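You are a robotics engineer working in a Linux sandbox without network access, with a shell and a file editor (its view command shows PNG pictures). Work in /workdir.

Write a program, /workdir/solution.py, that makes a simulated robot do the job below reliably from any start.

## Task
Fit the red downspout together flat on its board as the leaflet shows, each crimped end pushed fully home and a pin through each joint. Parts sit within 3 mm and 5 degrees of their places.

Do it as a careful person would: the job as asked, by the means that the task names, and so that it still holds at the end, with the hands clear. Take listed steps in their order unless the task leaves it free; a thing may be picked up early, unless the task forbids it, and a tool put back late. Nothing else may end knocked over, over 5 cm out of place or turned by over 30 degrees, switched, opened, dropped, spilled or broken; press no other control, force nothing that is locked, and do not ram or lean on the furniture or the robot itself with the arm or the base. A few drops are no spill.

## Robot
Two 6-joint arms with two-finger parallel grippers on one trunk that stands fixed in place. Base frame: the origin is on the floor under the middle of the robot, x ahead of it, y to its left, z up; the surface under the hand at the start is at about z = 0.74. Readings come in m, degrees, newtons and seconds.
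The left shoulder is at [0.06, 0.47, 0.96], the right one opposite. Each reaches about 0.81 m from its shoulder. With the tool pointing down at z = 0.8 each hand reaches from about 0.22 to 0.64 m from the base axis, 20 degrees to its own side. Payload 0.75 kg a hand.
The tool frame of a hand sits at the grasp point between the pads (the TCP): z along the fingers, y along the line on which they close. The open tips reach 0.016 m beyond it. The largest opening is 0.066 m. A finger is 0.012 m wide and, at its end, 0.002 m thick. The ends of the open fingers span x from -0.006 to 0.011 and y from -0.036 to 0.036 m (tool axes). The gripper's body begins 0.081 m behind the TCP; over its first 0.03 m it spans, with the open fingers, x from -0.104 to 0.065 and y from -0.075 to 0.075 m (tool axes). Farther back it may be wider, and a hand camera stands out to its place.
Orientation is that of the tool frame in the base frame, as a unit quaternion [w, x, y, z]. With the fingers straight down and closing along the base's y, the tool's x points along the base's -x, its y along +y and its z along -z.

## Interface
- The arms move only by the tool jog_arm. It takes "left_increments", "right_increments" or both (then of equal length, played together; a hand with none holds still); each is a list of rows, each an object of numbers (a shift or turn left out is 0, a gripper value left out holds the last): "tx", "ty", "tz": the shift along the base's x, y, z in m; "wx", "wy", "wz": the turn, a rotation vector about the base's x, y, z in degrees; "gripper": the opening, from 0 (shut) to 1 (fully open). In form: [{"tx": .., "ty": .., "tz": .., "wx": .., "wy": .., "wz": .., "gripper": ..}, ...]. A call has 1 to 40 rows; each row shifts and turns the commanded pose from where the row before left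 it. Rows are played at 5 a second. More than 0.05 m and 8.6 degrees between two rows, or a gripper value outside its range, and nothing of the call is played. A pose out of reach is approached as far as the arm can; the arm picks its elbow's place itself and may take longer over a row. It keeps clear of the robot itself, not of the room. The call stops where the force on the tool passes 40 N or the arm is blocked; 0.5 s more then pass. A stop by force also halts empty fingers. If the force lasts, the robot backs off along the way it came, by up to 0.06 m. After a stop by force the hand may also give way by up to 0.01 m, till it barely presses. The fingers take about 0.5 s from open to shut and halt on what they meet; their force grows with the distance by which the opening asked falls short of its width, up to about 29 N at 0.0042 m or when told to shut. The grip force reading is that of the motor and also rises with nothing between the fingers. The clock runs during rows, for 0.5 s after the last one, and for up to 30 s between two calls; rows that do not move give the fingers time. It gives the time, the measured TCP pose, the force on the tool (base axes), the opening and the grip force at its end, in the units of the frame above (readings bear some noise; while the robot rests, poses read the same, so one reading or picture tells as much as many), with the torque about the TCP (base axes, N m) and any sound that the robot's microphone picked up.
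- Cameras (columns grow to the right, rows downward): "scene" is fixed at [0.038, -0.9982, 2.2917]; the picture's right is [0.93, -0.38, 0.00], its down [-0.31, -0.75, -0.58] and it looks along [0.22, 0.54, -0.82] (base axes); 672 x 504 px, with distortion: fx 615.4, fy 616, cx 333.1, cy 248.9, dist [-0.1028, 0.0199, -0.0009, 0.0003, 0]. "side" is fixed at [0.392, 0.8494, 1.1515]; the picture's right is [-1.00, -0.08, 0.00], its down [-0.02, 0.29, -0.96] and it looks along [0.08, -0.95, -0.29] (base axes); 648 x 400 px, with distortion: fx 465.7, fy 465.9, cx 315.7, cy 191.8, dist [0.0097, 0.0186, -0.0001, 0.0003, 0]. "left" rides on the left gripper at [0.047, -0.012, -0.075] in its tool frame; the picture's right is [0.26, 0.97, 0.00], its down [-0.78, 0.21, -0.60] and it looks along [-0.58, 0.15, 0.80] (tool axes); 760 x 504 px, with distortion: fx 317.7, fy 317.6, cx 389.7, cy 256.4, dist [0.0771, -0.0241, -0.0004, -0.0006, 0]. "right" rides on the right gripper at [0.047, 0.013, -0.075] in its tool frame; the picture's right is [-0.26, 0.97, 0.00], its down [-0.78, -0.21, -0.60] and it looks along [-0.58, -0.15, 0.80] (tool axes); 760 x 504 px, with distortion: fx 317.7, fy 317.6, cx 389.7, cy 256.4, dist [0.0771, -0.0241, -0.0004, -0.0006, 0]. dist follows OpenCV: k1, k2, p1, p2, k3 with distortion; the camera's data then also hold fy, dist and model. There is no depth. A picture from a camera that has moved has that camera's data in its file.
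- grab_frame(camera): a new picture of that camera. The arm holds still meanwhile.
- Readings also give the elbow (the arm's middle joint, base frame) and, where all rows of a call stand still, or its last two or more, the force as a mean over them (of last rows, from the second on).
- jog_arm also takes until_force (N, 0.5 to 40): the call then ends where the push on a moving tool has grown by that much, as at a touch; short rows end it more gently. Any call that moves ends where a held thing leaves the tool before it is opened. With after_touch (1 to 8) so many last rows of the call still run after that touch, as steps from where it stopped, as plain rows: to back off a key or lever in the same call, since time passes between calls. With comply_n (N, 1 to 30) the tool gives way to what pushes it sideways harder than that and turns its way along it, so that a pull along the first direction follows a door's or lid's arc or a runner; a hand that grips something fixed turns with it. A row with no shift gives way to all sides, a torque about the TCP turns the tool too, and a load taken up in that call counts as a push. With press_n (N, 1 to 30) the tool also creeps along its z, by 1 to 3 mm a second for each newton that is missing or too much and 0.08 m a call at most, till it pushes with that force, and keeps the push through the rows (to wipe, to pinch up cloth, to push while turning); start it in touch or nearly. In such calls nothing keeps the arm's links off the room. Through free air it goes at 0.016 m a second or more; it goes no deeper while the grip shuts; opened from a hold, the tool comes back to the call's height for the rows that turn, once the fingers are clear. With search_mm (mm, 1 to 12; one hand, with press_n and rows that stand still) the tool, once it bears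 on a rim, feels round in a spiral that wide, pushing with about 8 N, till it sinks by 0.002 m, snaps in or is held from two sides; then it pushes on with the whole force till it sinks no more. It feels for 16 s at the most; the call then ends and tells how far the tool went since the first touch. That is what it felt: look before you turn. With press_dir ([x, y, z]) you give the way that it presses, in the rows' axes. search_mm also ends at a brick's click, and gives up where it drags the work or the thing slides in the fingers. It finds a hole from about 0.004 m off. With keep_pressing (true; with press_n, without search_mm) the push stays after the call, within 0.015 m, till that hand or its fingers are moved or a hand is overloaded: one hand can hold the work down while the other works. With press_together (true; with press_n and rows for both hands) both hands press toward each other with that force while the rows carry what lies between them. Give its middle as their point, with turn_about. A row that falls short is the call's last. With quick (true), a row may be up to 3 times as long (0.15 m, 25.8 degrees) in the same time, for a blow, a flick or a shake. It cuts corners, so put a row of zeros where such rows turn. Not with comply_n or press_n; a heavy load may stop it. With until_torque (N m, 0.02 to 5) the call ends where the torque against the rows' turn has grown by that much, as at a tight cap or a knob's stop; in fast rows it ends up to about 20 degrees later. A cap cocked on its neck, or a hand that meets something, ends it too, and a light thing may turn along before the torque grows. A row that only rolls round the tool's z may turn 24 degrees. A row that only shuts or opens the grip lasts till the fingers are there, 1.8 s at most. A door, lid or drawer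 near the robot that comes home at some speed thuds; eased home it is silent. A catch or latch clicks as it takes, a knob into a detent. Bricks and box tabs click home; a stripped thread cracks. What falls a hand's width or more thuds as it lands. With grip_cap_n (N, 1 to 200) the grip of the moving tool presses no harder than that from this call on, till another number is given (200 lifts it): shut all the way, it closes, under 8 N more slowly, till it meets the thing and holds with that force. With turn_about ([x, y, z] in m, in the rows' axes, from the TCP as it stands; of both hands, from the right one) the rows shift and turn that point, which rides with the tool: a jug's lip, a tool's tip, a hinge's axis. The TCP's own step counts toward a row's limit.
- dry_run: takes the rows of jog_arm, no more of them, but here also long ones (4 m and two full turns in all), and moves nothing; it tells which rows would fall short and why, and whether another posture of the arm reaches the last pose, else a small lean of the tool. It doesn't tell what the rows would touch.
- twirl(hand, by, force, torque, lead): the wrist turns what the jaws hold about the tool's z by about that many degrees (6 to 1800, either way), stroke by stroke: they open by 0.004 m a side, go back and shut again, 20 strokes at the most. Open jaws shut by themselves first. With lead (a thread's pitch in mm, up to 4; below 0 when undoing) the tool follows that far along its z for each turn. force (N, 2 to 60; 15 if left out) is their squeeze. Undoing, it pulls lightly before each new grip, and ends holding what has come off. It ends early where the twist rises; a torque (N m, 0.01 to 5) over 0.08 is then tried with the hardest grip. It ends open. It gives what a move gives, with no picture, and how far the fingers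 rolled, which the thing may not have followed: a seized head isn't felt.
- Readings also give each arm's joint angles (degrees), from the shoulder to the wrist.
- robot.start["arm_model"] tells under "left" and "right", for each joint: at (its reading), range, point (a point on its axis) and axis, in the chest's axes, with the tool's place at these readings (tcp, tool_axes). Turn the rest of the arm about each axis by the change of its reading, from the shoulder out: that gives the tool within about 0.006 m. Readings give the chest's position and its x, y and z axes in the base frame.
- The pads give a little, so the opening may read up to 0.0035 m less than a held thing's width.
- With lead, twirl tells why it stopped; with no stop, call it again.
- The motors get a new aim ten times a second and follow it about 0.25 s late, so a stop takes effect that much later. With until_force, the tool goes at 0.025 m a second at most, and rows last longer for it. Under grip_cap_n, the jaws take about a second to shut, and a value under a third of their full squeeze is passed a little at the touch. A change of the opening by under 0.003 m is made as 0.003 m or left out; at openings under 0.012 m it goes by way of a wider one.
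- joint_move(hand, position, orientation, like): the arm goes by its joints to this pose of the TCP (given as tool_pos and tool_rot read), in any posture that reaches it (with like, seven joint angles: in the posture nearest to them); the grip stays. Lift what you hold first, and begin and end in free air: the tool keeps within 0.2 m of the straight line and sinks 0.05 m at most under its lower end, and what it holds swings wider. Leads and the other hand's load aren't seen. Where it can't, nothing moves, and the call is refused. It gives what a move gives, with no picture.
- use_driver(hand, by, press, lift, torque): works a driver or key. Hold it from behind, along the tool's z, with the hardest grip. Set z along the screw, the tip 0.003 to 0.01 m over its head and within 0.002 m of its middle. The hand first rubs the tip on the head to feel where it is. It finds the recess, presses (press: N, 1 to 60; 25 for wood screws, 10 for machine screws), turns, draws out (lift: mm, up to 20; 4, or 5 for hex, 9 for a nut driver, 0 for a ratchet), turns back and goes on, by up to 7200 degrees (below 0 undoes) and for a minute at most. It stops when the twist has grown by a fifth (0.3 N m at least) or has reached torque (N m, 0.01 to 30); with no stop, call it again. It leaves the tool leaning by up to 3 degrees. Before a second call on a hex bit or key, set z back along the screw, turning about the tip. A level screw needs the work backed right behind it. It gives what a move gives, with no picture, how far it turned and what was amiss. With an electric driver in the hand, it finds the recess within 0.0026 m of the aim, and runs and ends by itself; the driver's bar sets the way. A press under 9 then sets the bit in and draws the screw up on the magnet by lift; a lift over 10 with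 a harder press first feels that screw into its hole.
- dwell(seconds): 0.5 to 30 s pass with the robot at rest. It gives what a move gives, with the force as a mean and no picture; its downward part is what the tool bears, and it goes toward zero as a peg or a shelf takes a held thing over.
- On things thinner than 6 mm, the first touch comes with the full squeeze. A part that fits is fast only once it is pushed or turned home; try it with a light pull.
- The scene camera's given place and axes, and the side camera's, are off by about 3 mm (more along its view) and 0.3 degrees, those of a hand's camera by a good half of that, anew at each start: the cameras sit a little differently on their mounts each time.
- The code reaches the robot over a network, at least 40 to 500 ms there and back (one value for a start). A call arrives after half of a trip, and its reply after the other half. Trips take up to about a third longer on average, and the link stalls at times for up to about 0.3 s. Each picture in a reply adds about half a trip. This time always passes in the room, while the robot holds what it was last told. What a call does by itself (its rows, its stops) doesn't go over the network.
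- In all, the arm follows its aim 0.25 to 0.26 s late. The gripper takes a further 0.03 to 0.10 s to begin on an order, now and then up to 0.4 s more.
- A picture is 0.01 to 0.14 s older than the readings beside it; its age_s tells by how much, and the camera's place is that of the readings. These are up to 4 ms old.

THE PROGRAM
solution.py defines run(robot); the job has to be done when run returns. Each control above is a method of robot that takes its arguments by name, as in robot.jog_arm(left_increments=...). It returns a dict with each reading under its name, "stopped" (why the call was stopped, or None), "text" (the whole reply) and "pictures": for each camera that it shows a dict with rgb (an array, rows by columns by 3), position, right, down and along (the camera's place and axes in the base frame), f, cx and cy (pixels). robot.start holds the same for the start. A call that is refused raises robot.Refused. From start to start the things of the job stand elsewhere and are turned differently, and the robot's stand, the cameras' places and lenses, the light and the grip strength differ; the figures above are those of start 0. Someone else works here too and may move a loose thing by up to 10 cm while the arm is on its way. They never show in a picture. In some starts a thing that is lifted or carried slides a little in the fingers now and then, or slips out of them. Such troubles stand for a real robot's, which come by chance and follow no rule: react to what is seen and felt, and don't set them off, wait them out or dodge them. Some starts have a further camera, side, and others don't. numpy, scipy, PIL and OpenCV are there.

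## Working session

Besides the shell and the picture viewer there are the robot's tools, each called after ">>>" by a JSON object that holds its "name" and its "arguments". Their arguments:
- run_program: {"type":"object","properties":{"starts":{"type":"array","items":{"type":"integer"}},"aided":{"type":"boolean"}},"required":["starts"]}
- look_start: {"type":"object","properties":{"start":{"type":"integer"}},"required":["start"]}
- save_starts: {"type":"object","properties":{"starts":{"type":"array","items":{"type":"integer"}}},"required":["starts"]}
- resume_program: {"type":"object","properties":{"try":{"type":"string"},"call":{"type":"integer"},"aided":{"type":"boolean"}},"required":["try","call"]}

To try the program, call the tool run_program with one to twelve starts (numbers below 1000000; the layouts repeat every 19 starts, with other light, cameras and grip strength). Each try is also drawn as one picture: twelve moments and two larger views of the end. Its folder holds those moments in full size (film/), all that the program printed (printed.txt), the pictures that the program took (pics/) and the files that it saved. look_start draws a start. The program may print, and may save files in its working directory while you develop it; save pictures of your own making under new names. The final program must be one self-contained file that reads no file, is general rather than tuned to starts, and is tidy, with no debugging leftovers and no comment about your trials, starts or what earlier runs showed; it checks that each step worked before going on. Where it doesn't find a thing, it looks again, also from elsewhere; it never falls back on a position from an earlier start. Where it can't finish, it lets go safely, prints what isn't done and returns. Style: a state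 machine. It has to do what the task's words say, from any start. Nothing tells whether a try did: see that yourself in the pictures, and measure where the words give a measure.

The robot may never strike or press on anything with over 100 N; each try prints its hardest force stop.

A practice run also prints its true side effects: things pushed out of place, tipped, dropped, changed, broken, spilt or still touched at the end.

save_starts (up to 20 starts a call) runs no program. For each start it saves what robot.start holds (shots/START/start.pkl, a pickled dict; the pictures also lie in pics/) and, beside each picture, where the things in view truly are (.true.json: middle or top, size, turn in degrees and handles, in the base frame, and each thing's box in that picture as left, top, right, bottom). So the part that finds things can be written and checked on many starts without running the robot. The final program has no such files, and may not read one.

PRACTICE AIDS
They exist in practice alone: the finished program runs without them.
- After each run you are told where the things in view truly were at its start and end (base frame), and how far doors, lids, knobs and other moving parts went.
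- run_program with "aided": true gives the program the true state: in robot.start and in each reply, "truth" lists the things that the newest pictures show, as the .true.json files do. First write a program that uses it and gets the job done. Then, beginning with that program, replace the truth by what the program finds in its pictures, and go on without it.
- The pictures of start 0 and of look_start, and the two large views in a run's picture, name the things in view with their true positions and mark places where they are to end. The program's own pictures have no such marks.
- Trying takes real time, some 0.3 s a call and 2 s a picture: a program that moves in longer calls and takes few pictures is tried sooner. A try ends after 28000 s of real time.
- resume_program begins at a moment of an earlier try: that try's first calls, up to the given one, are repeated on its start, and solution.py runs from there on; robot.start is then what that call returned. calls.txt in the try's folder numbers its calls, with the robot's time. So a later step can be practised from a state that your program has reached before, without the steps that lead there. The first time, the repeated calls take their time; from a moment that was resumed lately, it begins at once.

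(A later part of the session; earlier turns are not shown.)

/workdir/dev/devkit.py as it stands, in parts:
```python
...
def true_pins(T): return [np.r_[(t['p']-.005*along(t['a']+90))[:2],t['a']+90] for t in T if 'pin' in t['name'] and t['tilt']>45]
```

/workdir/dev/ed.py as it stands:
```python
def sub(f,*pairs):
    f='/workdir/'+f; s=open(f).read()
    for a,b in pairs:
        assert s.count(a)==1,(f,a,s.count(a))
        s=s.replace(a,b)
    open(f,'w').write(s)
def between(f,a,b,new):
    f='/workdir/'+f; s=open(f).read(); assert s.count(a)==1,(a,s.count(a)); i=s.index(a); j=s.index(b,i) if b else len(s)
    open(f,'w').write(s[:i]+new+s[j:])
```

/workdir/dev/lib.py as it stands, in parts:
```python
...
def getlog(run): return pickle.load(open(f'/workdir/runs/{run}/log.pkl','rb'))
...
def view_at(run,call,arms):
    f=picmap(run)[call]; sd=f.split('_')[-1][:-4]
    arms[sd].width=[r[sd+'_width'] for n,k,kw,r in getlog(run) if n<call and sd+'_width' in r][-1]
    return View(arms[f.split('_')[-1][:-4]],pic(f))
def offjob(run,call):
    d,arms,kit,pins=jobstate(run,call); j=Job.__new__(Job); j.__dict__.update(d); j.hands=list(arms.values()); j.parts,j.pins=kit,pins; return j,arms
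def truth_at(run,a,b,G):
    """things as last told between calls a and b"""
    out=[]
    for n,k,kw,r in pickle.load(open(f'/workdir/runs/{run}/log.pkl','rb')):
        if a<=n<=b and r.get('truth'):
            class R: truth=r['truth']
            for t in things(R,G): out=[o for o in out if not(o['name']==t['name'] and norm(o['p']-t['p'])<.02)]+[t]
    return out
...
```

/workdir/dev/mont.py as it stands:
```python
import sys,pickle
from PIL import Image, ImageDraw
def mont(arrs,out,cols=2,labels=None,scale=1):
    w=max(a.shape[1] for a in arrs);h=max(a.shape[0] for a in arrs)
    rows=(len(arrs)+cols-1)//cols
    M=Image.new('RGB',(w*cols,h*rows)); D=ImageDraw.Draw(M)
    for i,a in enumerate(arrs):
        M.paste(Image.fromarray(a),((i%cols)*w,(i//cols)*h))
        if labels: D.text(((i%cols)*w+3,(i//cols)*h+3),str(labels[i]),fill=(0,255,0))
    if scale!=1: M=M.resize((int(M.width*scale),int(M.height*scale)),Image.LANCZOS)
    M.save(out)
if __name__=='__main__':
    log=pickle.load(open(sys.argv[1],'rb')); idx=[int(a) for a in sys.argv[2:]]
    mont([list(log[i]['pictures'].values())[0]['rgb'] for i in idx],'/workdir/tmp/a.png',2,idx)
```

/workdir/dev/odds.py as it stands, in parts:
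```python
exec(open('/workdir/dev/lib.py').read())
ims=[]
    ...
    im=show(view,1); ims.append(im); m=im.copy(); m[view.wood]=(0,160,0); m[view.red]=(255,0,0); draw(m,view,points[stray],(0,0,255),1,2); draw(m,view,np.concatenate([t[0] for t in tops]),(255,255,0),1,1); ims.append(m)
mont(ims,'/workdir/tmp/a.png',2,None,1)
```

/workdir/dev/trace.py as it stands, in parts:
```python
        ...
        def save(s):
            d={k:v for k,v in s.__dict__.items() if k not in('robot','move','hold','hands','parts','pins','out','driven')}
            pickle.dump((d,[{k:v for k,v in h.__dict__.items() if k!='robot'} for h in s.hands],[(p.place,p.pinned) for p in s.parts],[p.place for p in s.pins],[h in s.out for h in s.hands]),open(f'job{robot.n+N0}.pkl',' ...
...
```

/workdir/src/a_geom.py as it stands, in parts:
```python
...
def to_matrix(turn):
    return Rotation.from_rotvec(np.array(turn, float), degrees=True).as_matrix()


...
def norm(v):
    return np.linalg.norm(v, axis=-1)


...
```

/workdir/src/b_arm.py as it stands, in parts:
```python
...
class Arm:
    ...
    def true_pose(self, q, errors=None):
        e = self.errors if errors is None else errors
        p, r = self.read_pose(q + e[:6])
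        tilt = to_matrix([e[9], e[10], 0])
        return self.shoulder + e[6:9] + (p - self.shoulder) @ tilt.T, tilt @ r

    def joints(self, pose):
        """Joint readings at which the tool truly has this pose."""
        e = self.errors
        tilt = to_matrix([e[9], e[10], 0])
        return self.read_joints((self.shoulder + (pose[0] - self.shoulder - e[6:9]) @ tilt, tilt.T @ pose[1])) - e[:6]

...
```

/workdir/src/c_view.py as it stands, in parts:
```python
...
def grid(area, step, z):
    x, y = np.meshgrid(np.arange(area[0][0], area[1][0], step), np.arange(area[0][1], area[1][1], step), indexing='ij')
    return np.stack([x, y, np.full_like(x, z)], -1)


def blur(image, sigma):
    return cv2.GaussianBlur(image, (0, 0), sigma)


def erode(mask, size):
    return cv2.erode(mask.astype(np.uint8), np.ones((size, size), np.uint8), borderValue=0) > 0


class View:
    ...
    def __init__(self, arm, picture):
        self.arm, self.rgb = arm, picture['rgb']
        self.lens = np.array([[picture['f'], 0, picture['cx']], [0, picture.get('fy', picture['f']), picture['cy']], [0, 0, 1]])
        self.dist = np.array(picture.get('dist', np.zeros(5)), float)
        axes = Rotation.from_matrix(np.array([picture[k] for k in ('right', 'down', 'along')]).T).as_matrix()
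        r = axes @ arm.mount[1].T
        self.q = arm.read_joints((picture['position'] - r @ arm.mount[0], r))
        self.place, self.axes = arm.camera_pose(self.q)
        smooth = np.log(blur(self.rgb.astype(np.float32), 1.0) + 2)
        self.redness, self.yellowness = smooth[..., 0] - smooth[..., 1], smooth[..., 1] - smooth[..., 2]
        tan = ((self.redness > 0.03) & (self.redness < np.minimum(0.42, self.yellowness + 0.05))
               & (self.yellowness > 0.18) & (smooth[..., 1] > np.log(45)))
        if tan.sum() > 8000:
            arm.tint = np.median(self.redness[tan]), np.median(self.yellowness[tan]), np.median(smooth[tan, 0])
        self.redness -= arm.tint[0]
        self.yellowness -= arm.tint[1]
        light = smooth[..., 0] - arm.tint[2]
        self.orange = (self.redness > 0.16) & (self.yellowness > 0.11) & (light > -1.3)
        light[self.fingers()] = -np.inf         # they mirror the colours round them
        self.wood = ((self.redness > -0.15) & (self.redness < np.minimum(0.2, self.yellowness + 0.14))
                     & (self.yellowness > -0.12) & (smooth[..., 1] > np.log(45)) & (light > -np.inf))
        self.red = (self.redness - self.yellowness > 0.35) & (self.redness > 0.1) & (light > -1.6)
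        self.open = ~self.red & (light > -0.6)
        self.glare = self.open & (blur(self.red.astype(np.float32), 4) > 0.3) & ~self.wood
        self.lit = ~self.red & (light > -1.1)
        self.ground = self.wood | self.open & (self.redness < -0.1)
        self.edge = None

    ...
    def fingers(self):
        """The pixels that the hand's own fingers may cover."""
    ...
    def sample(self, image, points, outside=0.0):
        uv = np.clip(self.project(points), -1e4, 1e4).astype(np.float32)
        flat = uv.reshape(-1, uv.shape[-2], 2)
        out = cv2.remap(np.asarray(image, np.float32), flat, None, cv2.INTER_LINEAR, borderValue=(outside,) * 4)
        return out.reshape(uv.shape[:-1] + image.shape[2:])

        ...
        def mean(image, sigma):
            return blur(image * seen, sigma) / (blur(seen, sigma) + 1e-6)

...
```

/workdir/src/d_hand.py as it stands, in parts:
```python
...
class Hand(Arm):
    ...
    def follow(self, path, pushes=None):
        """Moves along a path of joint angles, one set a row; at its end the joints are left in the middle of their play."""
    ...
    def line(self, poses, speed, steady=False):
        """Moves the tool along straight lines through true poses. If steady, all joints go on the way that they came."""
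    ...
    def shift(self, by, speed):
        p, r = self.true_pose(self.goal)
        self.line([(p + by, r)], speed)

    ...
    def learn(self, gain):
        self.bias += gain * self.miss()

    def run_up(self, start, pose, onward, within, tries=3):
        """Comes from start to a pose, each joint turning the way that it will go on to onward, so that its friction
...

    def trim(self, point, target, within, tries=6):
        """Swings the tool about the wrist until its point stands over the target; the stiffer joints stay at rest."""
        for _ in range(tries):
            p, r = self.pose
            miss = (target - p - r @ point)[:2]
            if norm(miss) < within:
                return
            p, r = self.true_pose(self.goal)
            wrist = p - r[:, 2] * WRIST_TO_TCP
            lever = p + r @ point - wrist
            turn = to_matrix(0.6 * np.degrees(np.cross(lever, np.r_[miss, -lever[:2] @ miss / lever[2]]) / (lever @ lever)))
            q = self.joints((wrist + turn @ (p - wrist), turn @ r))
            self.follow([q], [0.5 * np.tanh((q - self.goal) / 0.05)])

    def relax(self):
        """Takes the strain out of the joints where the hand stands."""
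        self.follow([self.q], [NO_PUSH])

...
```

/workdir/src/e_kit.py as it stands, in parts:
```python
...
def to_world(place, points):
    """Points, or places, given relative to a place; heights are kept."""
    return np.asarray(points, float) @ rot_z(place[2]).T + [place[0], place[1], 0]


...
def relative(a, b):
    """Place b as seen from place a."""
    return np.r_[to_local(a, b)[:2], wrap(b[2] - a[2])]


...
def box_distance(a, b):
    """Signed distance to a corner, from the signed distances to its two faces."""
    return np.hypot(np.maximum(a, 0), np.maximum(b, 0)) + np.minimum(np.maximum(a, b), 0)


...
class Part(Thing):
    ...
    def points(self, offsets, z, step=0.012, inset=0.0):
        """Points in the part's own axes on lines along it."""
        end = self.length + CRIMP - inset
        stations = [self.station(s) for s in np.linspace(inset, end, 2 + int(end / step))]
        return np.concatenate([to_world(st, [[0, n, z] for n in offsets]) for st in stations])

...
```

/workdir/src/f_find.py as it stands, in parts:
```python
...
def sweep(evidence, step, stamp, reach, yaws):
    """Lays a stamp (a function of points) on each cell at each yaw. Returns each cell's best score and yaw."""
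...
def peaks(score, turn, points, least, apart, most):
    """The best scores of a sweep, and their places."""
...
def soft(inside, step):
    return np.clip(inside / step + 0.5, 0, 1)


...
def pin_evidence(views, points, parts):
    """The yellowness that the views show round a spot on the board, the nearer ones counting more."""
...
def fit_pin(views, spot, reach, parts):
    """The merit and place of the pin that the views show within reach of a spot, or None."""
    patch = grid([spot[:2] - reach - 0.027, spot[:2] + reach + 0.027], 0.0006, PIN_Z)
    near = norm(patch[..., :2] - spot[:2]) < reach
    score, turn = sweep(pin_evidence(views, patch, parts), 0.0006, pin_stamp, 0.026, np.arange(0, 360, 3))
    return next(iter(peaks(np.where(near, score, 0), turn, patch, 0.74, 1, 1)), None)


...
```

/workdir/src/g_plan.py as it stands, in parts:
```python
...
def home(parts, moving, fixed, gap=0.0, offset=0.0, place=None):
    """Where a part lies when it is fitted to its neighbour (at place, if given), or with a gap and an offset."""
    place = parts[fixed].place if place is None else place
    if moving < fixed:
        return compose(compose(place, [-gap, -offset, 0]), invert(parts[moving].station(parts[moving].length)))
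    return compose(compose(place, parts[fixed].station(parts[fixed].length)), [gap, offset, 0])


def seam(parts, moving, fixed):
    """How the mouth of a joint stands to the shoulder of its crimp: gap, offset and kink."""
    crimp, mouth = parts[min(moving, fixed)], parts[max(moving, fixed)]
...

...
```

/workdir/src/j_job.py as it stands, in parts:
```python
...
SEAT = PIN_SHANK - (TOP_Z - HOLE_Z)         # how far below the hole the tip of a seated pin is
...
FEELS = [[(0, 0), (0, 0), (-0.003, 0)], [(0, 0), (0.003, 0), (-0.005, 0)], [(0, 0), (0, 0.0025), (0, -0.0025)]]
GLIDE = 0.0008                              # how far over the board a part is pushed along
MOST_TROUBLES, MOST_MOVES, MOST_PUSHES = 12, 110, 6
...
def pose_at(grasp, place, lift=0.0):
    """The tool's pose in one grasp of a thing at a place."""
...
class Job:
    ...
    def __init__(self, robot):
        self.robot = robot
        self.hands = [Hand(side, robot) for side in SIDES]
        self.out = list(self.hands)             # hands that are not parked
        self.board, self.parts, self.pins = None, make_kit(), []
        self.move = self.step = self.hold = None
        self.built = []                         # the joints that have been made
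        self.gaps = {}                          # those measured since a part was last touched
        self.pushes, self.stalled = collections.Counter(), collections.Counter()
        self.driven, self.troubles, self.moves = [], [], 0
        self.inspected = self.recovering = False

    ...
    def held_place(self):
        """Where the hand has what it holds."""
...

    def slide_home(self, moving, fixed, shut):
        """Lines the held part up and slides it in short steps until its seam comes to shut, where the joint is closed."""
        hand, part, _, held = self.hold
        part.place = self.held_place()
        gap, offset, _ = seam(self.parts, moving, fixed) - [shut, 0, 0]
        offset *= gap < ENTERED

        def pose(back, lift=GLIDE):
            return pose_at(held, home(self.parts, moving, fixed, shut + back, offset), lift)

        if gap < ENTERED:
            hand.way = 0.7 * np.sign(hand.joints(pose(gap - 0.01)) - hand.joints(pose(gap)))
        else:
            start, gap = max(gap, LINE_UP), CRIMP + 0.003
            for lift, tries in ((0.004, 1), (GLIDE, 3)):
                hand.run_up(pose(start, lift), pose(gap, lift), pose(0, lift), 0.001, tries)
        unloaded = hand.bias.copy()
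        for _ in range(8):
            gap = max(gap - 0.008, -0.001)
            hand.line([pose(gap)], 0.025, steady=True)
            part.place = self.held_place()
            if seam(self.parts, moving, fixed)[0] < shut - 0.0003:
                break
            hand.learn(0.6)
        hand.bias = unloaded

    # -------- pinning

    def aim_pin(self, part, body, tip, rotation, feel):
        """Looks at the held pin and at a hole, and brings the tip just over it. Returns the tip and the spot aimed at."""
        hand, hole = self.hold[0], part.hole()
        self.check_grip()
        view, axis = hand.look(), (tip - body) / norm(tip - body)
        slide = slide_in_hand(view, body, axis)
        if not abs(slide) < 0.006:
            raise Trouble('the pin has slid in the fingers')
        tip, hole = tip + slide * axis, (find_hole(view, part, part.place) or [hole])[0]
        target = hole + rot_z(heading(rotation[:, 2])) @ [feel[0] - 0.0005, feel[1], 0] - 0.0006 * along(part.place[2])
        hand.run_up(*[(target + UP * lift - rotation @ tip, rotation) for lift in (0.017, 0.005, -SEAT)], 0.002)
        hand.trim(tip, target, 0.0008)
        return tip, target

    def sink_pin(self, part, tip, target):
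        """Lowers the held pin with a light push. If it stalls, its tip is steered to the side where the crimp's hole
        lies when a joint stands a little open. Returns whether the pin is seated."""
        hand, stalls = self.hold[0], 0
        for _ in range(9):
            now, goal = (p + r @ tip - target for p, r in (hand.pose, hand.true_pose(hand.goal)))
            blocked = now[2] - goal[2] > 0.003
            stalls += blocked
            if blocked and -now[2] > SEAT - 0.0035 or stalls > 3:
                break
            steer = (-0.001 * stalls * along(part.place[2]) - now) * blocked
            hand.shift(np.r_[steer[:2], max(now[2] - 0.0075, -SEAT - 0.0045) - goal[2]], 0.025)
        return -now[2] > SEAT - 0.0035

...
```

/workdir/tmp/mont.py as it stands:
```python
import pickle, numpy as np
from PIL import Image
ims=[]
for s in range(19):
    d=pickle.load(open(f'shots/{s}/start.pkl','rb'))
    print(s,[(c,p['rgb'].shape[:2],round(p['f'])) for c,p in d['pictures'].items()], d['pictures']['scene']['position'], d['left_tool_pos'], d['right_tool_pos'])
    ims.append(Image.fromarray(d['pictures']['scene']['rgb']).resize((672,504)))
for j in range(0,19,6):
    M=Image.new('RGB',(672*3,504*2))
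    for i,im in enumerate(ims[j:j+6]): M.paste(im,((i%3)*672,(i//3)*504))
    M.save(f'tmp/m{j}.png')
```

```bash
cd /workdir; python - <<'E'
import sys; sys.path.insert(0,'dev')
from ed import *
between('src/d_hand.py',"    def trim(self","    def relax(self",'''    def trim(self, point, target, within, tries=8):
        """Lowers the tool in short steps until its point is at a target. It is steered by the wrist, which has least friction."""
        for _ in range(tries):
            p, r = self.pose
            miss = target - p - r @ point
            if norm(miss[:2]) < within and miss[2] > -0.001:
                return
            p, r = self.true_pose(self.goal)
            wrist = p - r[:, 2] * WRIST_TO_TCP
            lever = p + r @ point - wrist
            aside = np.r_[miss[:2], -lever[:2] @ miss[:2] / lever[2]]
            turn = to_matrix(0.6 * np.degrees(np.cross(lever, aside) / (lever @ lever)))
            drop = np.clip(miss[2] - 0.6 * aside[2], -0.0015, 0.0015)
            q = self.joints((wrist + turn @ (p - wrist) + UP * drop, turn @ r))
            self.follow([q], [np.tanh((q - self.goal) / 0.05) * [1, 1, 1, 0.5, 0.5, 0.5]])

''')
between('src/j_job.py',"    def slide_home(self","    # -------- pinning",'''    def slide_home(self, moving, fixed, shut):
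        """Lines the held part up and slides it in until its seam comes to shut, where the joint is closed. The crimp
        creeps over the rim; if it has caught on it before, it goes in only a little way, and a little to one side."""
        hand, part, _, held = self.hold
        part.place = self.held_place()
        gap, offset, _ = seam(self.parts, moving, fixed) - [shut, 0, 0]
        stop = -0.001

        def pose(back, lift=GLIDE):
            return pose_at(held, home(self.parts, moving, fixed, shut + back, offset), lift)

        if gap < ENTERED:
            hand.way = 0.7 * np.sign(hand.joints(pose(gap - 0.01)) - hand.joints(pose(gap)))
        else:
            start, gap, offset = max(gap, LINE_UP), CRIMP + 0.002, SIDESTEPS[self.entries[self.step] % len(SIDESTEPS)]
            stop = CRIMP - 0.01 if self.entries[self.step] else stop
            self.entries[self.step] += 1
            hand.run_up(pose(start, 0.004), pose(gap + 0.004, 0.004), pose(0, 0.004), 0.001, 1)
            for _ in range(3):
                hand.run_up(pose(start + 0.002), pose(gap + 0.004), pose(0), 0.0015, 2)
                for back in (0.002, 0):
                    hand.line([pose(gap + back)], 0.01, steady=True)
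                    astray = norm(np.cross(hand.miss()[:3], pose(1)[0] - pose(0)[0]))
                    hand.learn(0.4)
                if astray < 0.0012:
                    break
        unloaded = hand.bias.copy()
        for _ in range(10):
            gap = max(gap - (0.003 if gap > CRIMP - 0.003 else 0.008), stop)
            hand.line([pose(gap)], 0.012, steady=True)
            part.place = self.held_place()
            if seam(self.parts, moving, fixed)[0] < shut + stop + 0.0007:
                break
            hand.learn(0.5)
        hand.bias = unloaded

''')
sub('src/j_job.py',
("GLIDE = 0.0008  ","SIDESTEPS = [0, 0, 0.0015, -0.0015]          # how far to the side a crimp is aimed in its first, second, ... go at a mouth\nGLIDE = 0.0008  "),
("self.pushes, self.stalled = collections.Counter(), collections.Counter()","self.entries, self.pushes, self.stalled = (collections.Counter() for _ in range(3))"),
("for lift in (0.017, 0.005, -SEAT)], 0.002)\n        hand.trim(tip, target, 0.0008)","for lift in (0.019, 0.008, -SEAT)], 0.002)\n        hand.trim(tip, target + UP * 0.0035, 0.0008)"),
("        for _ in range(9):\n            now, goal","        for _ in range(12):\n            now, goal"),
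("""            hand.shift(np.r_[steer[:2], max(now[2] - 0.0075, -SEAT - 0.0045) - goal[2]], 0.025)
""","""            lowest = max(now[2] - 0.0075, -SEAT - 0.0045, goal[2] - (0.0025 if goal[2] > -0.001 else 0.0075))
            hand.shift(np.r_[steer[:2], lowest - goal[2]], 0.015)
"""))
E
cat dev/ed.py; grep -n "" runs/030_start118/printed.txt | cut -c1-200 | sed -n 1,140p | grep -v "held\|slide"
```

```text
def sub(f,*pairs):
    f='/workdir/'+f; s=open(f).read()
    for a,b in pairs:
        assert s.count(a)==1,(f,a,s.count(a))
        s=s.replace(a,b)
    open(f,'w').write(s)
def between(f,a,b,new):
    f='/workdir/'+f; s=open(f).read(); assert s.count(a)==1,(a,s.count(a)); i=s.index(a); j=s.index(b,i) if b else len(s)
    open(f,'w').write(s[:i]+new+s[j:])
1:0 [0s] SURVEY 
2:  located True B[-0.3  0.7  0.4] S[ 0.8  0.1 -0.6] A[-0.1 -0.5 -0. ] L[ 0.1  0.5 -0.1] C[ 0.3  0.7 -0.1] M[ 0.1  1.7 -0.8] p[-0.6  0.5  0.2] p[ 0.3  0.4 -0.8] p[ 0.7 -0.7 -0.8] p[ 0.5 -0.6  0.2] p[ 
3:48 [319s] CARRY p right lean0 tw0 tilt0 w13/28 lift0.028 cost0.1 [  0.447  -0.155 219.   ]->[  0.436  -0.125 300.   ]
4:     seen 51 p[-2.   0.3  0.2] moved[-1.4 -0.1  0. ]
6:     seen 62 p[-0.6 -0.1  0.2] moved[-1.4 -1.5 -0.2]
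7:62 [387s] CARRY S left lean0 tw0 tilt0 w57/66 lift0.028 cost0.1 [  0.491   0.174 313.182]->[  0.376   0.232 320.   ]
8:     seen 65 S[ 0.6 -0.6 -0.1] moved[-0.1 -0.7  0.5]
10:     seen 81 S[ 0.9 -0.6  0.2] moved[ 0.  0. -0.]
11:81 [452s] CARRY A left lean0 tw0 tilt0 w57/66 lift0.028 cost0.7 [  0.484   0.395 344.799]->[  0.508   0.191 344.76 ]
12:     seen 83 A[ 0.5 -0.1 -1.1] moved[ 0.5  0.4 -1.1]
14:94 [491s] MEASURE 
15:     seen 100 A[ 1.2 -0.9 -0.6] moved[ 0. -0. -0.] L[-0.3  0.5 -0.3] moved[-0. -0.  0.]
16:     seam A L [38.2 -4.6 -0.6] gap 38.2
17:100 [509s] PUSH A left lean0 tw0 tilt0 w57/66 lift0.0 cost4.5 [  0.512   0.189 -14.808]->[  0.509   0.152 344.561]
18:     seen 102 A[ 0.8 -0.5 -1.3] moved[-0.4  0.3 -0.6]
21:117 [573s] MEASURE 
22:     seen 123 A[ 0.6 -0.6 -1. ] moved[ 0.  0. -0.] L[-0.3  0.5  0.1] moved[-0. -0.  0.]
23:     seam A L [-1.3  0.4  1.1] gap 0.4
24:123 [587s] CARRY S left lean0 tw0 tilt0 w57/66 lift0.028 cost0.1 [  0.379   0.23  -40.002]->[  0.404   0.182 -16.166]
25:     seen 125 S[ 0.4 -1.4  0.6] moved[-0.5 -0.9  0.5]
27:137 [624s] MEASURE 
28:     seen 143 S[ 1.1  0.2 -0.8] moved[ 0.  0. -0.] A[ 1.7 -1.1 -0.4] moved[0. 0. 0.]
29:     seam S A [39.3  1.   1.4] gap 39.3
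30:143 [637s] PUSH S left lean0 tw0 tilt0 w57/66 lift0.0 cost0.2 [  0.406   0.182 -16.977]->[  0.443   0.17  -15.618]
31:     seen 145 S[ 0.   0.5 -1. ] moved[-1.1  0.2 -0.2]
34:160 [699s] MEASURE 
35:     seen 166 S[ 0.2 -0.6 -0.2] moved[ 0.  -0.   0.1] A[ 0.5 -0.7 -0.7] moved[-0.  0.  0.]
36:     seam S A [ 0.3  0.8 -0.5] gap 0.1
37:166 [713s] CARRY B left lean0 tw0 tilt0 w57/66 lift0.028 cost0.5 [  0.358   0.414 213.246]->[  0.337   0.281 269.644]
38:     seen 168 B[-0.4 -0.4  0.3] moved[-0.1 -1.1 -0.2]
40:178 [763s] MEASURE 
41:     seen 184 B[0.9 1.1 0.8] moved[0.  0.1 0.1] S[ 0.1 -0.3 -0.2] moved[-0.  0. -0.]
42:     seam B S [35.2  0.7  0. ] gap 35.2
43:184 [782s] PUSH B left lean12 tw0 tilt0 w57/66 lift0.0 cost2.0 [  0.341   0.28  -90.42 ]->[  0.376   0.271 -90.39 ]
44:     seen 186 B[ 0.6 -0.2  0.3] moved[-0.4 -1.3 -0.4]
47:201 [850s] MEASURE 
48:     seen 207 B[0.2 1.2 0.2] moved[ 0.  0. -0.] S[ 1.  -0.1 -0.8] moved[ 0.  0. -0.]
49:     seam B S [-1.   0.5 -1. ] gap 0.0
50:207 [865s] CARRY C right lean0 tw0 tilt0 w57/66 lift0.028 cost0.5 [  0.587  -0.295 269.709]->[  0.587  -0.15  269.925]
51:     seen 211 C[-1.7  0.3  0.4] moved[-2.  -0.4  0.5]
53:221 [925s] MEASURE 
54:     seen 227 L[ 0.5  1.  -0.4] moved[-0.   0.1 -0. ] C[ 0.5  0.6 -0.9] moved[ 0.  -0.   0.1]
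55:     seam C L [39.8  4.8 -0.5] gap 39.8
56:227 [940s] PUSH C right lean-25 tw0 tilt-0 w57/66 lift0.0 cost2.6 [  0.592  -0.15  268.946]->[  0.587  -0.11  269.418]
57:     seen 229 C[1.4 0.6 0. ] moved[ 0.9 -0.1  0.9]
60:244 [1013s] MEASURE 
61:     seen 250 L[-0.1 -0.   0.3] moved[ 0. -0. -0.] C[0.  0.4 0. ] moved[ 0.   0.  -0.1]
62:     seam C L [-0.4  0.5 -0.2] gap 0.0
63:250 [1032s] CARRY M right lean0 tw0 tilt0 w57/66 lift0.028 cost0.1 [  0.353  -0.197 290.043]->[  0.479  -0.219 193.861]
64:     seen 253 M[ 1.   0.9 -0.6] moved[ 0.9 -0.7  0.2]
66:262 [1069s] MEASURE 
67:     seen 268 C[-0.5  0.7  0.4] moved[0. 0. 0.] M[-1.3  0.1 -0.7] moved[-0.   0.  -0.1]
68:     seam M C [41.7 -1.2 -1. ] gap 41.7
69:268 [1083s] PUSH M right lean0 tw0 tilt0 w57/66 lift0.0 cost0.1 [  0.478  -0.219 193.167]->[  0.518  -0.21  194.216]
70:     seen 270 M[-0.8 -0.3 -0.4] moved[ 0.5 -0.4  0.3]
73:285 [1143s] MEASURE 
74:     seen 291 C[ 0.2  0.5 -1.2] moved[ 0.   0.  -0.1] M[-1.  -0.6  0.4] moved[-0.  0.  0.]
75:     seam M C [-1.7  0.3  1.7] gap 0.0
76:291 [1158s] MEASURE 
77:     seen 297 L[ 0.6  0.9 -0.3] moved[-0.  -0.1  0.1] C[ 0.1  1.2 -1. ] moved[0. 0. 0.]
78:     seam C L [-0.1  0.9 -1.8] gap 0.1
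79:297 [1174s] PIN C right lean35 tw0 [  0.433  -0.124 300.   ]
80:     seen 301 p[ 0.8 -0.4  0.2] moved[ 1.4 -0.4  0. ]
82:       sink 322 True tip [27.2 -0.  29.2] aim [-0.6 -0.7] [-0.3  0.4  6.3] [-0.4  0.5  0.4] [-0.5 -0.3 -3.9] [ 1.9  1.8 -9.1] [  1.3   1.1 -14.6] [  2.2   2.3 -14.1]
83:     standing [[1]]
84:326 [1275s] MEASURE 
85:     seen 333 A[ 0.6 -0.7 -1.3] moved[-0.   0.1 -0.1] L[ 0.2  0.4 -1. ] moved[-0.  -0.   0.1]
86:     seam A L [-2.3  0.8  0.3] gap 0.0
87:333 [1293s] PIN L left lean30 tw0 [ 0.44   0.051 24.   ]
88:     seen 337 p[ 0.6 -0.4 -0.8] moved[ 1.1 -0.   0. ]
90:       sink 353 True tip [24.8 -0.  24.7] aim [-0.8 -0.5] [-0.5  0.5  4.8] [ 0.3 -0.3 -1.6] [ 0.6 -1.  -9.9] [  2.2  -1.3 -12.9]
91:     standing [[]]
92:357 [1371s] MEASURE 
93:     seen 365 S[ 0.5 -0.6 -0.6] moved[-0.  -0.   0.1] A[ 0.2 -0.8 -1. ] moved[-0.  0. -0.]
94:     seam S A [ 1.   0.6 -0.4] gap 1.0
95:365 [1390s] CARRY p left lean12 tw0 tilt0 w13/28 lift0.028 cost0.2 [  0.432   0.011 282.   ]->[  0.437   0.    320.   ]
96:     seen 368 p[ 2.5  0.5 -0.8] moved[-0.6 -0.7  0. ]
98:     seen 380 p[2.3 0.1 0.2] moved[ 1.6 -5.7  0.7]
99:380 [1427s] PIN A left lean35 tw0 [  0.436  -0.004 321.   ]
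100:     seen 383 p[1.  0.3 0.2] moved[-1.3  0.3  0. ]
102:       sink 399 True tip [25.  -0.  27.8] aim [-0.9  0.5] [0.3 0.  6.7] [ 0.2 -1.7  2. ] [ 0.4 -0.8 -3. ] [ 0.2 -0.6 -7.7] [  0.4  -1.  -13.6] [  1.5  -3.  -12.9]
103:     standing [[1]]
104:403 [1518s] MEASURE 
105:     seen 411 B[1.  1.6 0.2] moved[0.  0.  0.1] S[-0.1 -0.4 -0.1] moved[-0.  0.  0.]
106:     seam B S [-0.4  0.5 -0.2] gap 0.5
107:411 [1542s] CARRY p right lean0 tw0 tilt0 w13/28 lift0.028 cost1.0 [ 0.352 -0.161 51.   ]->[  0.386  -0.149 -20.   ]
108:     seen 414 p[ 1.7 -0.2  0.2] moved[ 3.1 -0.3  0. ]
109:414 [1556s] CARRY p right lean0 tw0 tilt0 w13/28 lift0.028 cost0.6 [ 0.355 -0.159 51.   ]->[ 0.386 -0.124  0.   ]
110:     seen 416 p[ 2.2 -0.3  0.2] moved[ 0.6 -0.1  0. ]
112:     seen 428 p[ 2.1 -0.3  0.2] moved[ 2.2  2.8 -0.1]
113:428 [1602s] PIN S right lean35 tw0 [ 0.389 -0.121  0.   ]
114:     seen 431 p[ 1.3 -0.5  0.2] moved[-0.8 -0.2  0. ]
116:       sink 443 True tip [25.8  0.  28.4] aim [-0.9  0. ] [ 0.1 -0.7  4.8] [ 1.4 -0.9 -1.8] [  1.   -1.4 -12. ] [  0.4   1.2 -14.4]
117:     standing [[1]]
118:447 [1672s] MEASURE 
119:     seen 455 C[-0.3  0.6 -1. ] moved[-0.2 -0.1  0.1] M[-1.1 -0.7  0.2] moved[ 0.2 -0.1  0. ]
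120:     seam M C [1.3 0.2 0.2] gap 1.8
121:455 [1694s] PUSH M right lean0 tw0 tilt0 w57/66 lift0.0 cost0.1 [  0.518  -0.208 193.998]->[  0.519  -0.208 193.828]
122:     seen 457 M[-0.6 -0.8  0.1] moved[ 0.5 -0.1 -0.1]
125:465 [1722s] MEASURE 
126:     seen 471 C[-1.4  1.1 -0. ] moved[-0.1  0.   0.1] M[-1.4  0.1 -0.7] moved[-0.   0.  -0.1]
127:     seam M C [ 1.2  0.5 -1.7] gap 0.2
128:471 [1735s] CARRY p right lean-12 tw-28 tilt-0 w13/28 lift0.028 cost3.7 [  0.53   -0.101 216.   ]->[  0.486  -0.1   320.   ]
129:     seen 474 p[1.6 0.7 1.2] moved[   3.4   -0.7 -177. ]
130:474 [1741s] CARRY p right lean25 tw0 tilt-10 w13/28 lift0.028 cost1.6 [ 0.527 -0.102 39.   ]->[ 0.487 -0.05  20.   ]
131:     seen 476 p[   4.4   -0.3 -178.8] moved[   2.8   -1.  -180. ]
132:476 [1748s] CARRY p right lean-12 tw0 tilt-20 w13/28 lift0.028 cost3.3 [  0.529  -0.101 219.   ]->[  0.486  -0.075 320.   ]
133:     seen 478 p[ 2.  -0.2  1.2] moved[   2.4   -0.2 -180. ]
134:478 [1754s] CARRY p right lean25 tw0 tilt-10 w13/28 lift0.028 cost1.7 [ 0.527 -0.103 39.   ]->[ 0.487 -0.05  20.   ]
135:     seen 480 p[2.  0.3 1.2] moved[0.1 0.4 0. ]
137:     seen 492 p[   4.5    0.4 -179.8] moved[   2.4    0.2 -179.2]
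138:492 [1803s] CARRY p right lean-12 tw0 tilt-10 w13/28 lift0.028 cost3.1 [  0.489  -0.049 201.   ]->[  0.487  -0.05  340.   ]
139:     seen 494 p[2.3 0.4 0.2] moved[   2.2    0.  -180. ]
140:494 [1808s] PIN M right lean35 tw0 [ 0.487 -0.049 21.   ]
```

```bash
cd /workdir; cat > dev/pd.py <<'E'
exec(open('/workdir/dev/lib.py').read())
ims=[]
for a in sys.argv[1:]:
    run,job,call,x,y=a.split(':'); j,arms=offjob(run,int(job)); v=view_at(run,int(call),arms); spot=np.array([float(x),float(y)])
    patch=grid([spot-.04,spot+.04],.0003,PIN_Z); im=(255*(v.sample(v.rgb,patch)/255)**.75).astype(np.uint8)
    ev=pin_evidence([v],patch,j.parts); f=fit_pin([v],np.r_[spot,0],.012,j.parts); print(a,f,v.arm.tint)
    ims+=[np.r_[im,np.repeat((127+127*ev).astype(np.uint8)[...,None],3,2)]]
Image.fromarray(np.concatenate(ims,1)).save('/workdir/tmp/a.png')
E
grep -n "" runs/030_start110/printed.txt | sed -n 5,16p | cut -c1-200; ls runs/030_start110 | head -30 | tr '\n' ' '; R=030_start118; python dev/pd.py $R:471:474:.528:-.102 $R:474:476:.528:-.102 $R:476:478:.528:-.102 $R:478:492:.488:-.05 $R:492:494:.488:-.05
```

```text
5:     held 56 [-1.3 -0.   0. ] [0.2 0.3 0. ] 0.0118
6:     seen 63 p[1.4 1.5 0. ] moved[0.1 0.4 0.8]
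7:63 [396s] CARRY p left lean37 tw0 tilt0 w13/28 lift0.028 cost0.6 [  0.537   0.045 336.   ]->[  0.439  -0.075 320.   ]
8:     seen 65 p[3.2 0.1 1. ] moved[ 0.7 -7.6  0. ]
9:65 [406s] CARRY p left lean37 tw0 tilt0 w13/28 lift0.028 cost0.6 [  0.534   0.037 336.   ]->[  0.439  -0.075 320.   ]
10:     seen 67 p[3.4 0.6 1. ] moved[0.2 0.5 0. ]
11:     held 71 [ 1.3 -0.  -0. ] [ 0.  -0.1 -0. ] 0.0118
12:     seen 79 p[2.4 1.  0.4] moved[0. 0. 0.]
13:  !! TROUBLE 79 a pin is not where it was
14:79 [452s] RECOVER 
15:79 [452s] SURVEY 
16:  located True B[0.2 1.3 0.2] S[ 0.4 -0.4 -1. ] A[ 1.4 -1.   0. ] L[ 0.4  1.4 -0.2] C[ 0.7  0.8 -0.2] M[-1.   1.  -0.1] p[0.7 1.3 0. ] p[ 0.9 -0.3  1. ] p[0.7 0.1 1. ] p[-1.7  0.2  0. ] p[ 1.8 -0.4
calls.txt film film.png job127.pkl job141.pkl job162.pkl job212.pkl job219.pkl job269.pkl job275.pkl job302.pkl job48.pkl job63.pkl job65.pkl log.pkl pics printed.txt solution.py 030_start118:471:474:.528:-.102 (np.float64(1.2639551162719727), array([ 0.5268, -0.1026, 39.    ])) (np.float32(0.21664691), np.float32(0.32427382), np.float32(5.1958923))
030_start118:474:476:.528:-.102 (np.float64(0.911024272441864), array([  0.5292,  -0.1014, 219.    ])) (np.float32(0.2058096), np.float32(0.3231995), np.float32(5.204048))
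030_start118:476:478:.528:-.102 (np.float64(1.1500580310821533), array([ 0.5274, -0.1026, 39.    ])) (np.float32(0.20697165), np.float32(0.32312012), np.float32(5.2303586))
030_start118:478:492:.488:-.05 (np.float64(0.9524535536766052), array([  0.4898,  -0.0482, 201.    ])) (np.float32(0.20739079), np.float32(0.3273828), np.float32(5.071334))
030_start118:492:494:.488:-.05 (np.float64(1.177751064300537), array([ 0.4868, -0.0494, 21.    ])) (np.float32(0.20221996), np.float32(0.3218465), np.float32(5.143505))
```

View /workdir/tmp/a.png

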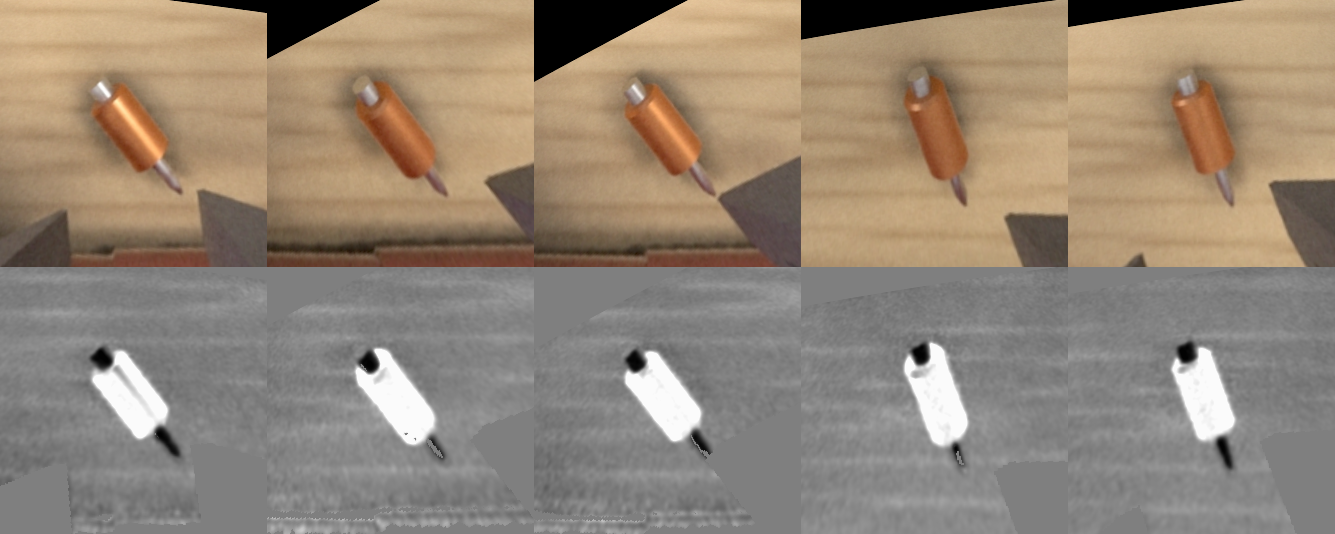

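```bash
cd /workdir; cat > dev/pt.py <<'E'
exec(open('/workdir/dev/lib.py').read())
def cases():
    for run in sorted(glob.glob('/workdir/runs/030_*')):
        run=run.split('/')[-1]; jobs=sorted(int(f.split('job')[-1][:-4]) for f in glob.glob(f'/workdir/runs/{run}/job*.pkl')); log=getlog(run)
        for line in open(f'/workdir/runs/{run}/printed.txt'):
            w=line.split()
            if w[0]=='seen' and w[2].startswith('p['):
                call=int(w[1]); job=max(k for k in jobs if k<call); j,arms=offjob(run,job); v=view_at(run,call,arms)
                T=truth_at(run,call,call,j.G)
                for q in true_pins(T):
                    s=v.place-np.r_[q[:2],PIN_Z]
                    if norm(s)<.2 and s[2]>.6*norm(s) and v.sample(v.orange,np.r_[q[:2],PIN_Z][None,None])[0,0]>.5: yield run,call,j,v,q
if __name__=='__main__':
    out=[]
    for run,call,j,v,q in cases():
        row=[]
        for mode in (0,1,2):
            if mode:
                light=np.log(blur(v.rgb.astype(np.float32),1.0)+2)[...,0]-v.arm.tint[2]; light[v.fingers()]=-9
                solid=cv2.morphologyEx(v.red.astype(np.uint8),cv2.MORPH_OPEN,np.ones((9,9),np.uint8))>0
                v.lit=~solid&(light>(-1.1,-1.1,-1.4)[mode])
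            patch=grid([q[:2]-.033,q[:2]+.033],.0006,PIN_Z); ev=pin_evidence([v],patch,j.parts); near=norm(patch[...,:2]-q[:2])<.007
            sc=[sweep(ev,.0006,pin_stamp,.026,q[2]+f+np.arange(-3,4,3))[0][near].max() for f in (0,180)]
            row+=[sc[0],sc[0]-sc[1]]
        out.append(row)
        if min(row[1::2])<.08 or min(row[::2])<.8: print(run,call,q.round(3),np.round(row,2),flush=True)
    out=np.array(out); print(len(out),np.percentile(out,[0,2,5,10,50],axis=0).round(2))
E
time python dev/pt.py
```

```text
030_start109 585 [  0.487  -0.09  200.153] [ 1.18 -0.07  1.18 -0.07  1.18 -0.07]
030_start109 588 [  0.487  -0.09  200.153] [ 1.13 -0.07  1.13 -0.07  1.13 -0.07]Traceback (most recent call last):
  File "/workdir/dev/pt.py", line 15, in <module>
    for run,call,j,v,q in cases():
                          ~~~~~^^
  File "/workdir/dev/pt.py", line 7, in cases
    if w[0]=='seen' and w[2].startswith('p['):
                        ~^^^
IndexError: list index out of range

real	0m2.276s
user	0m2.292s
sys	0m0.155s
```

```bash
cd /workdir; sed -i "s/if w\[0\]=='seen' and w\[2\]/if len(w)>2 and w[0]=='seen' and w[2]/" dev/pt.py; time python dev/pt.py
```

```text
030_start109 585 [  0.487  -0.09  200.153] [ 1.18 -0.07  1.18 -0.07  1.18 -0.07]
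030_start109 588 [  0.487  -0.09  200.153] [ 1.13 -0.07  1.13 -0.07  1.13 -0.07]
030_start110 79 [  0.438  -0.074 -40.039] [0.72 0.1  0.72 0.1  0.72 0.1 ]
030_start111 76 [  0.486   0.307 240.379] [1.27 0.01 1.27 0.01 1.27 0.01]
030_start111 80 [ 0.519 -0.077 53.379] [ 0.97 -0.04  0.99 -0.04  0.99 -0.04]
030_start111 82 [ 0.519 -0.077 53.379] [ 1.06 -0.02  1.06 -0.02  1.06 -0.02]
030_start111 358 [  0.486   0.357 199.379] [ 0.94 -0.01  0.94 -0.01  0.94 -0.01]
030_start111 477 [ 0.479 -0.042  0.379] [1.14 0.06 1.14 0.06 1.14 0.06]
030_start112 525 [  0.38    0.052 224.938] [ 0.94 -0.02  0.94 -0.02  0.94 -0.02]
030_start112 571 [  0.477   0.085 218.938] [ 1.23 -0.04  1.23 -0.04  1.23 -0.04]
030_start113 63 [  0.416  -0.012 265.42 ] [0.93 0.01 0.93 0.01 0.93 0.01]
030_start113 78 [  0.386  -0.102 -60.58 ] [0.75 0.16 0.75 0.16 0.75 0.16]
030_start114 121 [0.577 0.002 0.919] [0.8  0.05 0.91 0.05 0.91 0.05]
030_start114 123 [0.577 0.002 0.919] [0.83 0.04 0.87 0.04 0.87 0.04]
030_start114 136 [ 0.531 -0.002 -1.081] [0.77 0.02 0.78 0.02 0.78 0.02]
030_start114 508 [  0.572  -0.095 -45.081] [0.91 0.08 0.94 0.11 0.94 0.11]
030_start115 51 [  0.334   0.092 -48.777] [1.08 0.06 1.04 0.01 1.08 0.06]
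030_start115 62 [  0.405   0.189 228.223] [0.56 0.18 0.56 0.18 0.56 0.18]
030_start116 82 [0.365 0.222 0.727] [0.78 0.22 0.78 0.22 0.78 0.22]
030_start116 97 [  0.448   0.203 199.727] [ 1.11 -0.09  1.11 -0.09  1.11 -0.09]
030_start117 365 [  0.552  -0.129 230.019] [ 1.04 -0.01  1.04 -0.01  1.04 -0.01]
030_start118 51 [ 0.521 -0.098 37.828] [ 0.71 -0.06  0.71 -0.06  0.71 -0.06]
030_start118 62 [ 0.526 -0.104 37.828] [ 0.98 -0.01  0.98 -0.01  0.98 -0.01]
030_start118 301 [ 0.526 -0.104 37.828] [1.02 0.06 1.02 0.06 1.02 0.06]
030_start118 301 [ 0.353 -0.16  50.828] [0.66 0.04 0.66 0.04 0.66 0.04]
030_start118 337 [  0.43    0.013 -77.172] [ 0.47 -0.03  0.47 -0.03  0.47 -0.03]
030_start118 476 [ 0.526 -0.104 37.828] [ 0.92 -0.    0.98  0.02  0.98  0.02]
030_start118 478 [ 0.526 -0.104 37.828] [1.14 0.05 1.19 0.09 1.19 0.09]
030_start118 480 [ 0.526 -0.104 37.828] [0.92 0.   1.01 0.02 1.01 0.02]
030_start118 492 [ 0.485 -0.05  20.828] [ 0.9  -0.05  0.94 -0.03  0.94 -0.03]
030_start118 494 [ 0.485 -0.05  20.828] [1.18 0.08 1.18 0.08 1.18 0.08]
154 [[ 0.47 -0.09  0.47 -0.09  0.47 -0.09]
 [ 0.71 -0.06  0.71 -0.06  0.71 -0.06]
 [ 0.8  -0.03  0.8  -0.02  0.8  -0.02]
 [ 0.9   0.01  0.92  0.02  0.92  0.02]
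 [ 1.26  0.19  1.26  0.19  1.26  0.19]]
real	0m14.464s
user	0m13.852s
sys	0m0.712s
```

```bash
cd /workdir; python - <<'E'
import sys; sys.path.insert(0,'dev')
from ed import *
sub('src/c_view.py',("        self.lit = ~self.red & (light > -1.1)\n","        self.lit = (cv2.dilate(erode(self.red, 9).astype(np.uint8), np.ones((9, 9))) == 0) & (light > -1.2)      # thin red is a reflection\n"))
E
cat > dev/pt2.py <<'E'
exec(open('/workdir/dev/pt.py').read().split("if __name__")[0])
def stamp2(points):
    x, y = np.abs(points[..., 0]), np.abs(points[..., 1])
    body = soft(-box_distance(x - PIN_BODY / 2, y - PIN_RADIUS), 0.001)
    around = soft(-box_distance(x - PIN_BODY / 2 - 0.004, y - PIN_RADIUS - 0.005), 0.001) - body
    metal = soft(PIN_BODY / 2 + PIN_BUTTON + 0.002 - x, 0.001) * soft(0.002 - y, 0.001)
    return (body - 0.5 * around - 3 * metal * (1 - body)) / body.sum()
out=[]; ims=[]
for run,call,j,v,q in cases():
    patch=grid([q[:2]-.04,q[:2]+.04],.0006,PIN_Z); ev=pin_evidence([v],patch,j.parts); near=norm(patch[...,:2]-q[:2])<.012
    sc,turn=sweep(ev,.0006,stamp2,.026,q[2]+np.arange(-12,13,3)); s,pl=peaks(np.where(near,sc,0),turn,patch,0,1,1)[0]
    def shank(f):
        L=np.array([to_world(pl+[0,0,f+t],[[x,0,0] for x in np.arange(.018,.0235,.0006)]) for t in np.arange(-5,5.1,1)])
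        uv=((L[...,:2]-patch[0,0,:2])/.0006).astype(np.float32)[...,::-1].copy()
        return -cv2.remap(ev.astype(np.float32),uv,None,cv2.INTER_LINEAR).mean(1).min()
    a,b=shank(0),shank(180); e=relative(q,pl)*[1e3,1e3,1]; out.append([s,abs(a-b),max(a,b),min(a,b),*e])
    if a-b<.3 or s<.8:
        print(len(ims),run,call,np.round([s,a,b],2),e.round(1)); im=(255*(v.sample(v.rgb,patch)/255)**.75).astype(np.uint8); ims.append(np.r_[im,np.repeat((127+127*ev).astype(np.uint8)[...,None],3,2)][:266,:133])
out=np.array(out); print(len(out),np.percentile(out,[0,2,5,10,50,90],axis=0).round(2))
ims+=[ims[0]*0]*(-len(ims)%10)
Image.fromarray(np.concatenate([np.concatenate(ims[i:i+10],1) for i in range(0,len(ims),10)])).save('/workdir/tmp/a.png')
E
python dev/pt2.py
```

```text
0 030_start109 585 [1.27 0.06 0.86] [7.7 0.8 0. ]
1 030_start109 588 [1.31 0.12 0.95] [8.3 0.6 0. ]
2 030_start110 65 [0.73 0.8  0.03] [4.1 0.2 0. ]
3 030_start110 67 [0.71 0.75 0.09] [4.7 0.4 0. ]
4 030_start110 79 [ 0.63 -0.15  0.14] [ 2.8  2.6 12. ]
5 030_start111 76 [1.29 0.02 0.02] [ 0.  -0.4  0. ]
6 030_start111 80 [0.98 0.34 0.24] [ 5.3 -0.8  3. ]
7 030_start111 82 [1.06 0.44 0.2 ] [ 4.8 -1.1  3. ]
8 030_start111 96 [0.77 0.94 0.47] [ 1.2  1.4 -6. ]
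9 030_start111 358 [ 0.97 -0.    0.01] [0.7 0.8 3. ]
10 030_start112 77 [0.74 0.85 0.02] [-0.7  0.3  0. ]
11 030_start112 525 [1.17 0.1  0.84] [9.1 0.  0. ]
12 030_start112 571 [1.11 0.93 0.93] [-1.7  1.1 -6. ]
13 030_start113 63 [ 0.94 -0.   -0.07] [ 0.9  0.9 -3. ]
14 030_start113 65 [0.77 0.91 0.06] [ 3.4  0.2 -3. ]
15 030_start113 67 [0.74 0.9  0.13] [ 3.1 -0.3 -3. ]
16 030_start113 78 [0.62 0.91 0.12] [ 3.1 -0.2  0. ]
17 030_start114 121 [0.83 0.39 0.47] [6.8 0.1 0. ]
18 030_start114 123 [0.81 0.35 0.45] [6.8 0.7 0. ]
19 030_start114 136 [0.73 0.49 0.13] [ 4.4 -0.3  0. ]
20 030_start114 402 [ 0.72  0.89 -0.  ] [ 1.3  1.6 -6. ]
21 030_start115 51 [ 1.06  0.22 -0.  ] [2.1 0.8 6. ]
22 030_start115 62 [ 0.44  0.51 -0.  ] [ 4.3 -1.5  6. ]
23 030_start116 82 [ 0.66  0.83 -0.  ] [  1.4   1.4 -12. ]
24 030_start116 97 [1.19 0.06 0.73] [ 7.3 -0.3  0. ]
25 030_start117 365 [ 1.07 -0.   -0.02] [-0.1  1.7  0. ]
26 030_start118 51 [0.74 0.08 0.26] [ 5.9 -0.5  0. ]
27 030_start118 62 [0.97 0.36 0.34] [5.  0.2 0. ]
28 030_start118 301 [ 0.66 -0.   -0.14] [-2.9 -1.8 -9. ]
29 030_start118 337 [ 0.49 -0.    0.05] [1.7 0.4 0. ]
30 030_start118 476 [0.96 0.4  0.11] [ 3.8 -0.4  0. ]
31 030_start118 480 [0.99 0.31 0.18] [4.1 0.1 0. ]
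32 030_start118 492 [0.96 0.19 0.2 ] [4.3 0.5 0. ]
154 [[  0.44   0.     0.    -0.15  -2.89  -1.84 -12.  ]
 [  0.63   0.01   0.01  -0.12  -1.89  -1.35  -6.  ]
 [  0.72   0.08   0.21  -0.07  -1.6   -1.14  -3.  ]
 [  0.82   0.26   0.44  -0.05  -0.75  -0.84   0.  ]
 [  1.14   0.85   0.9    0.04   1.66  -0.05   0.  ]
 [  1.29   0.99   0.98   0.14   4.26   0.84   0.  ]]
```

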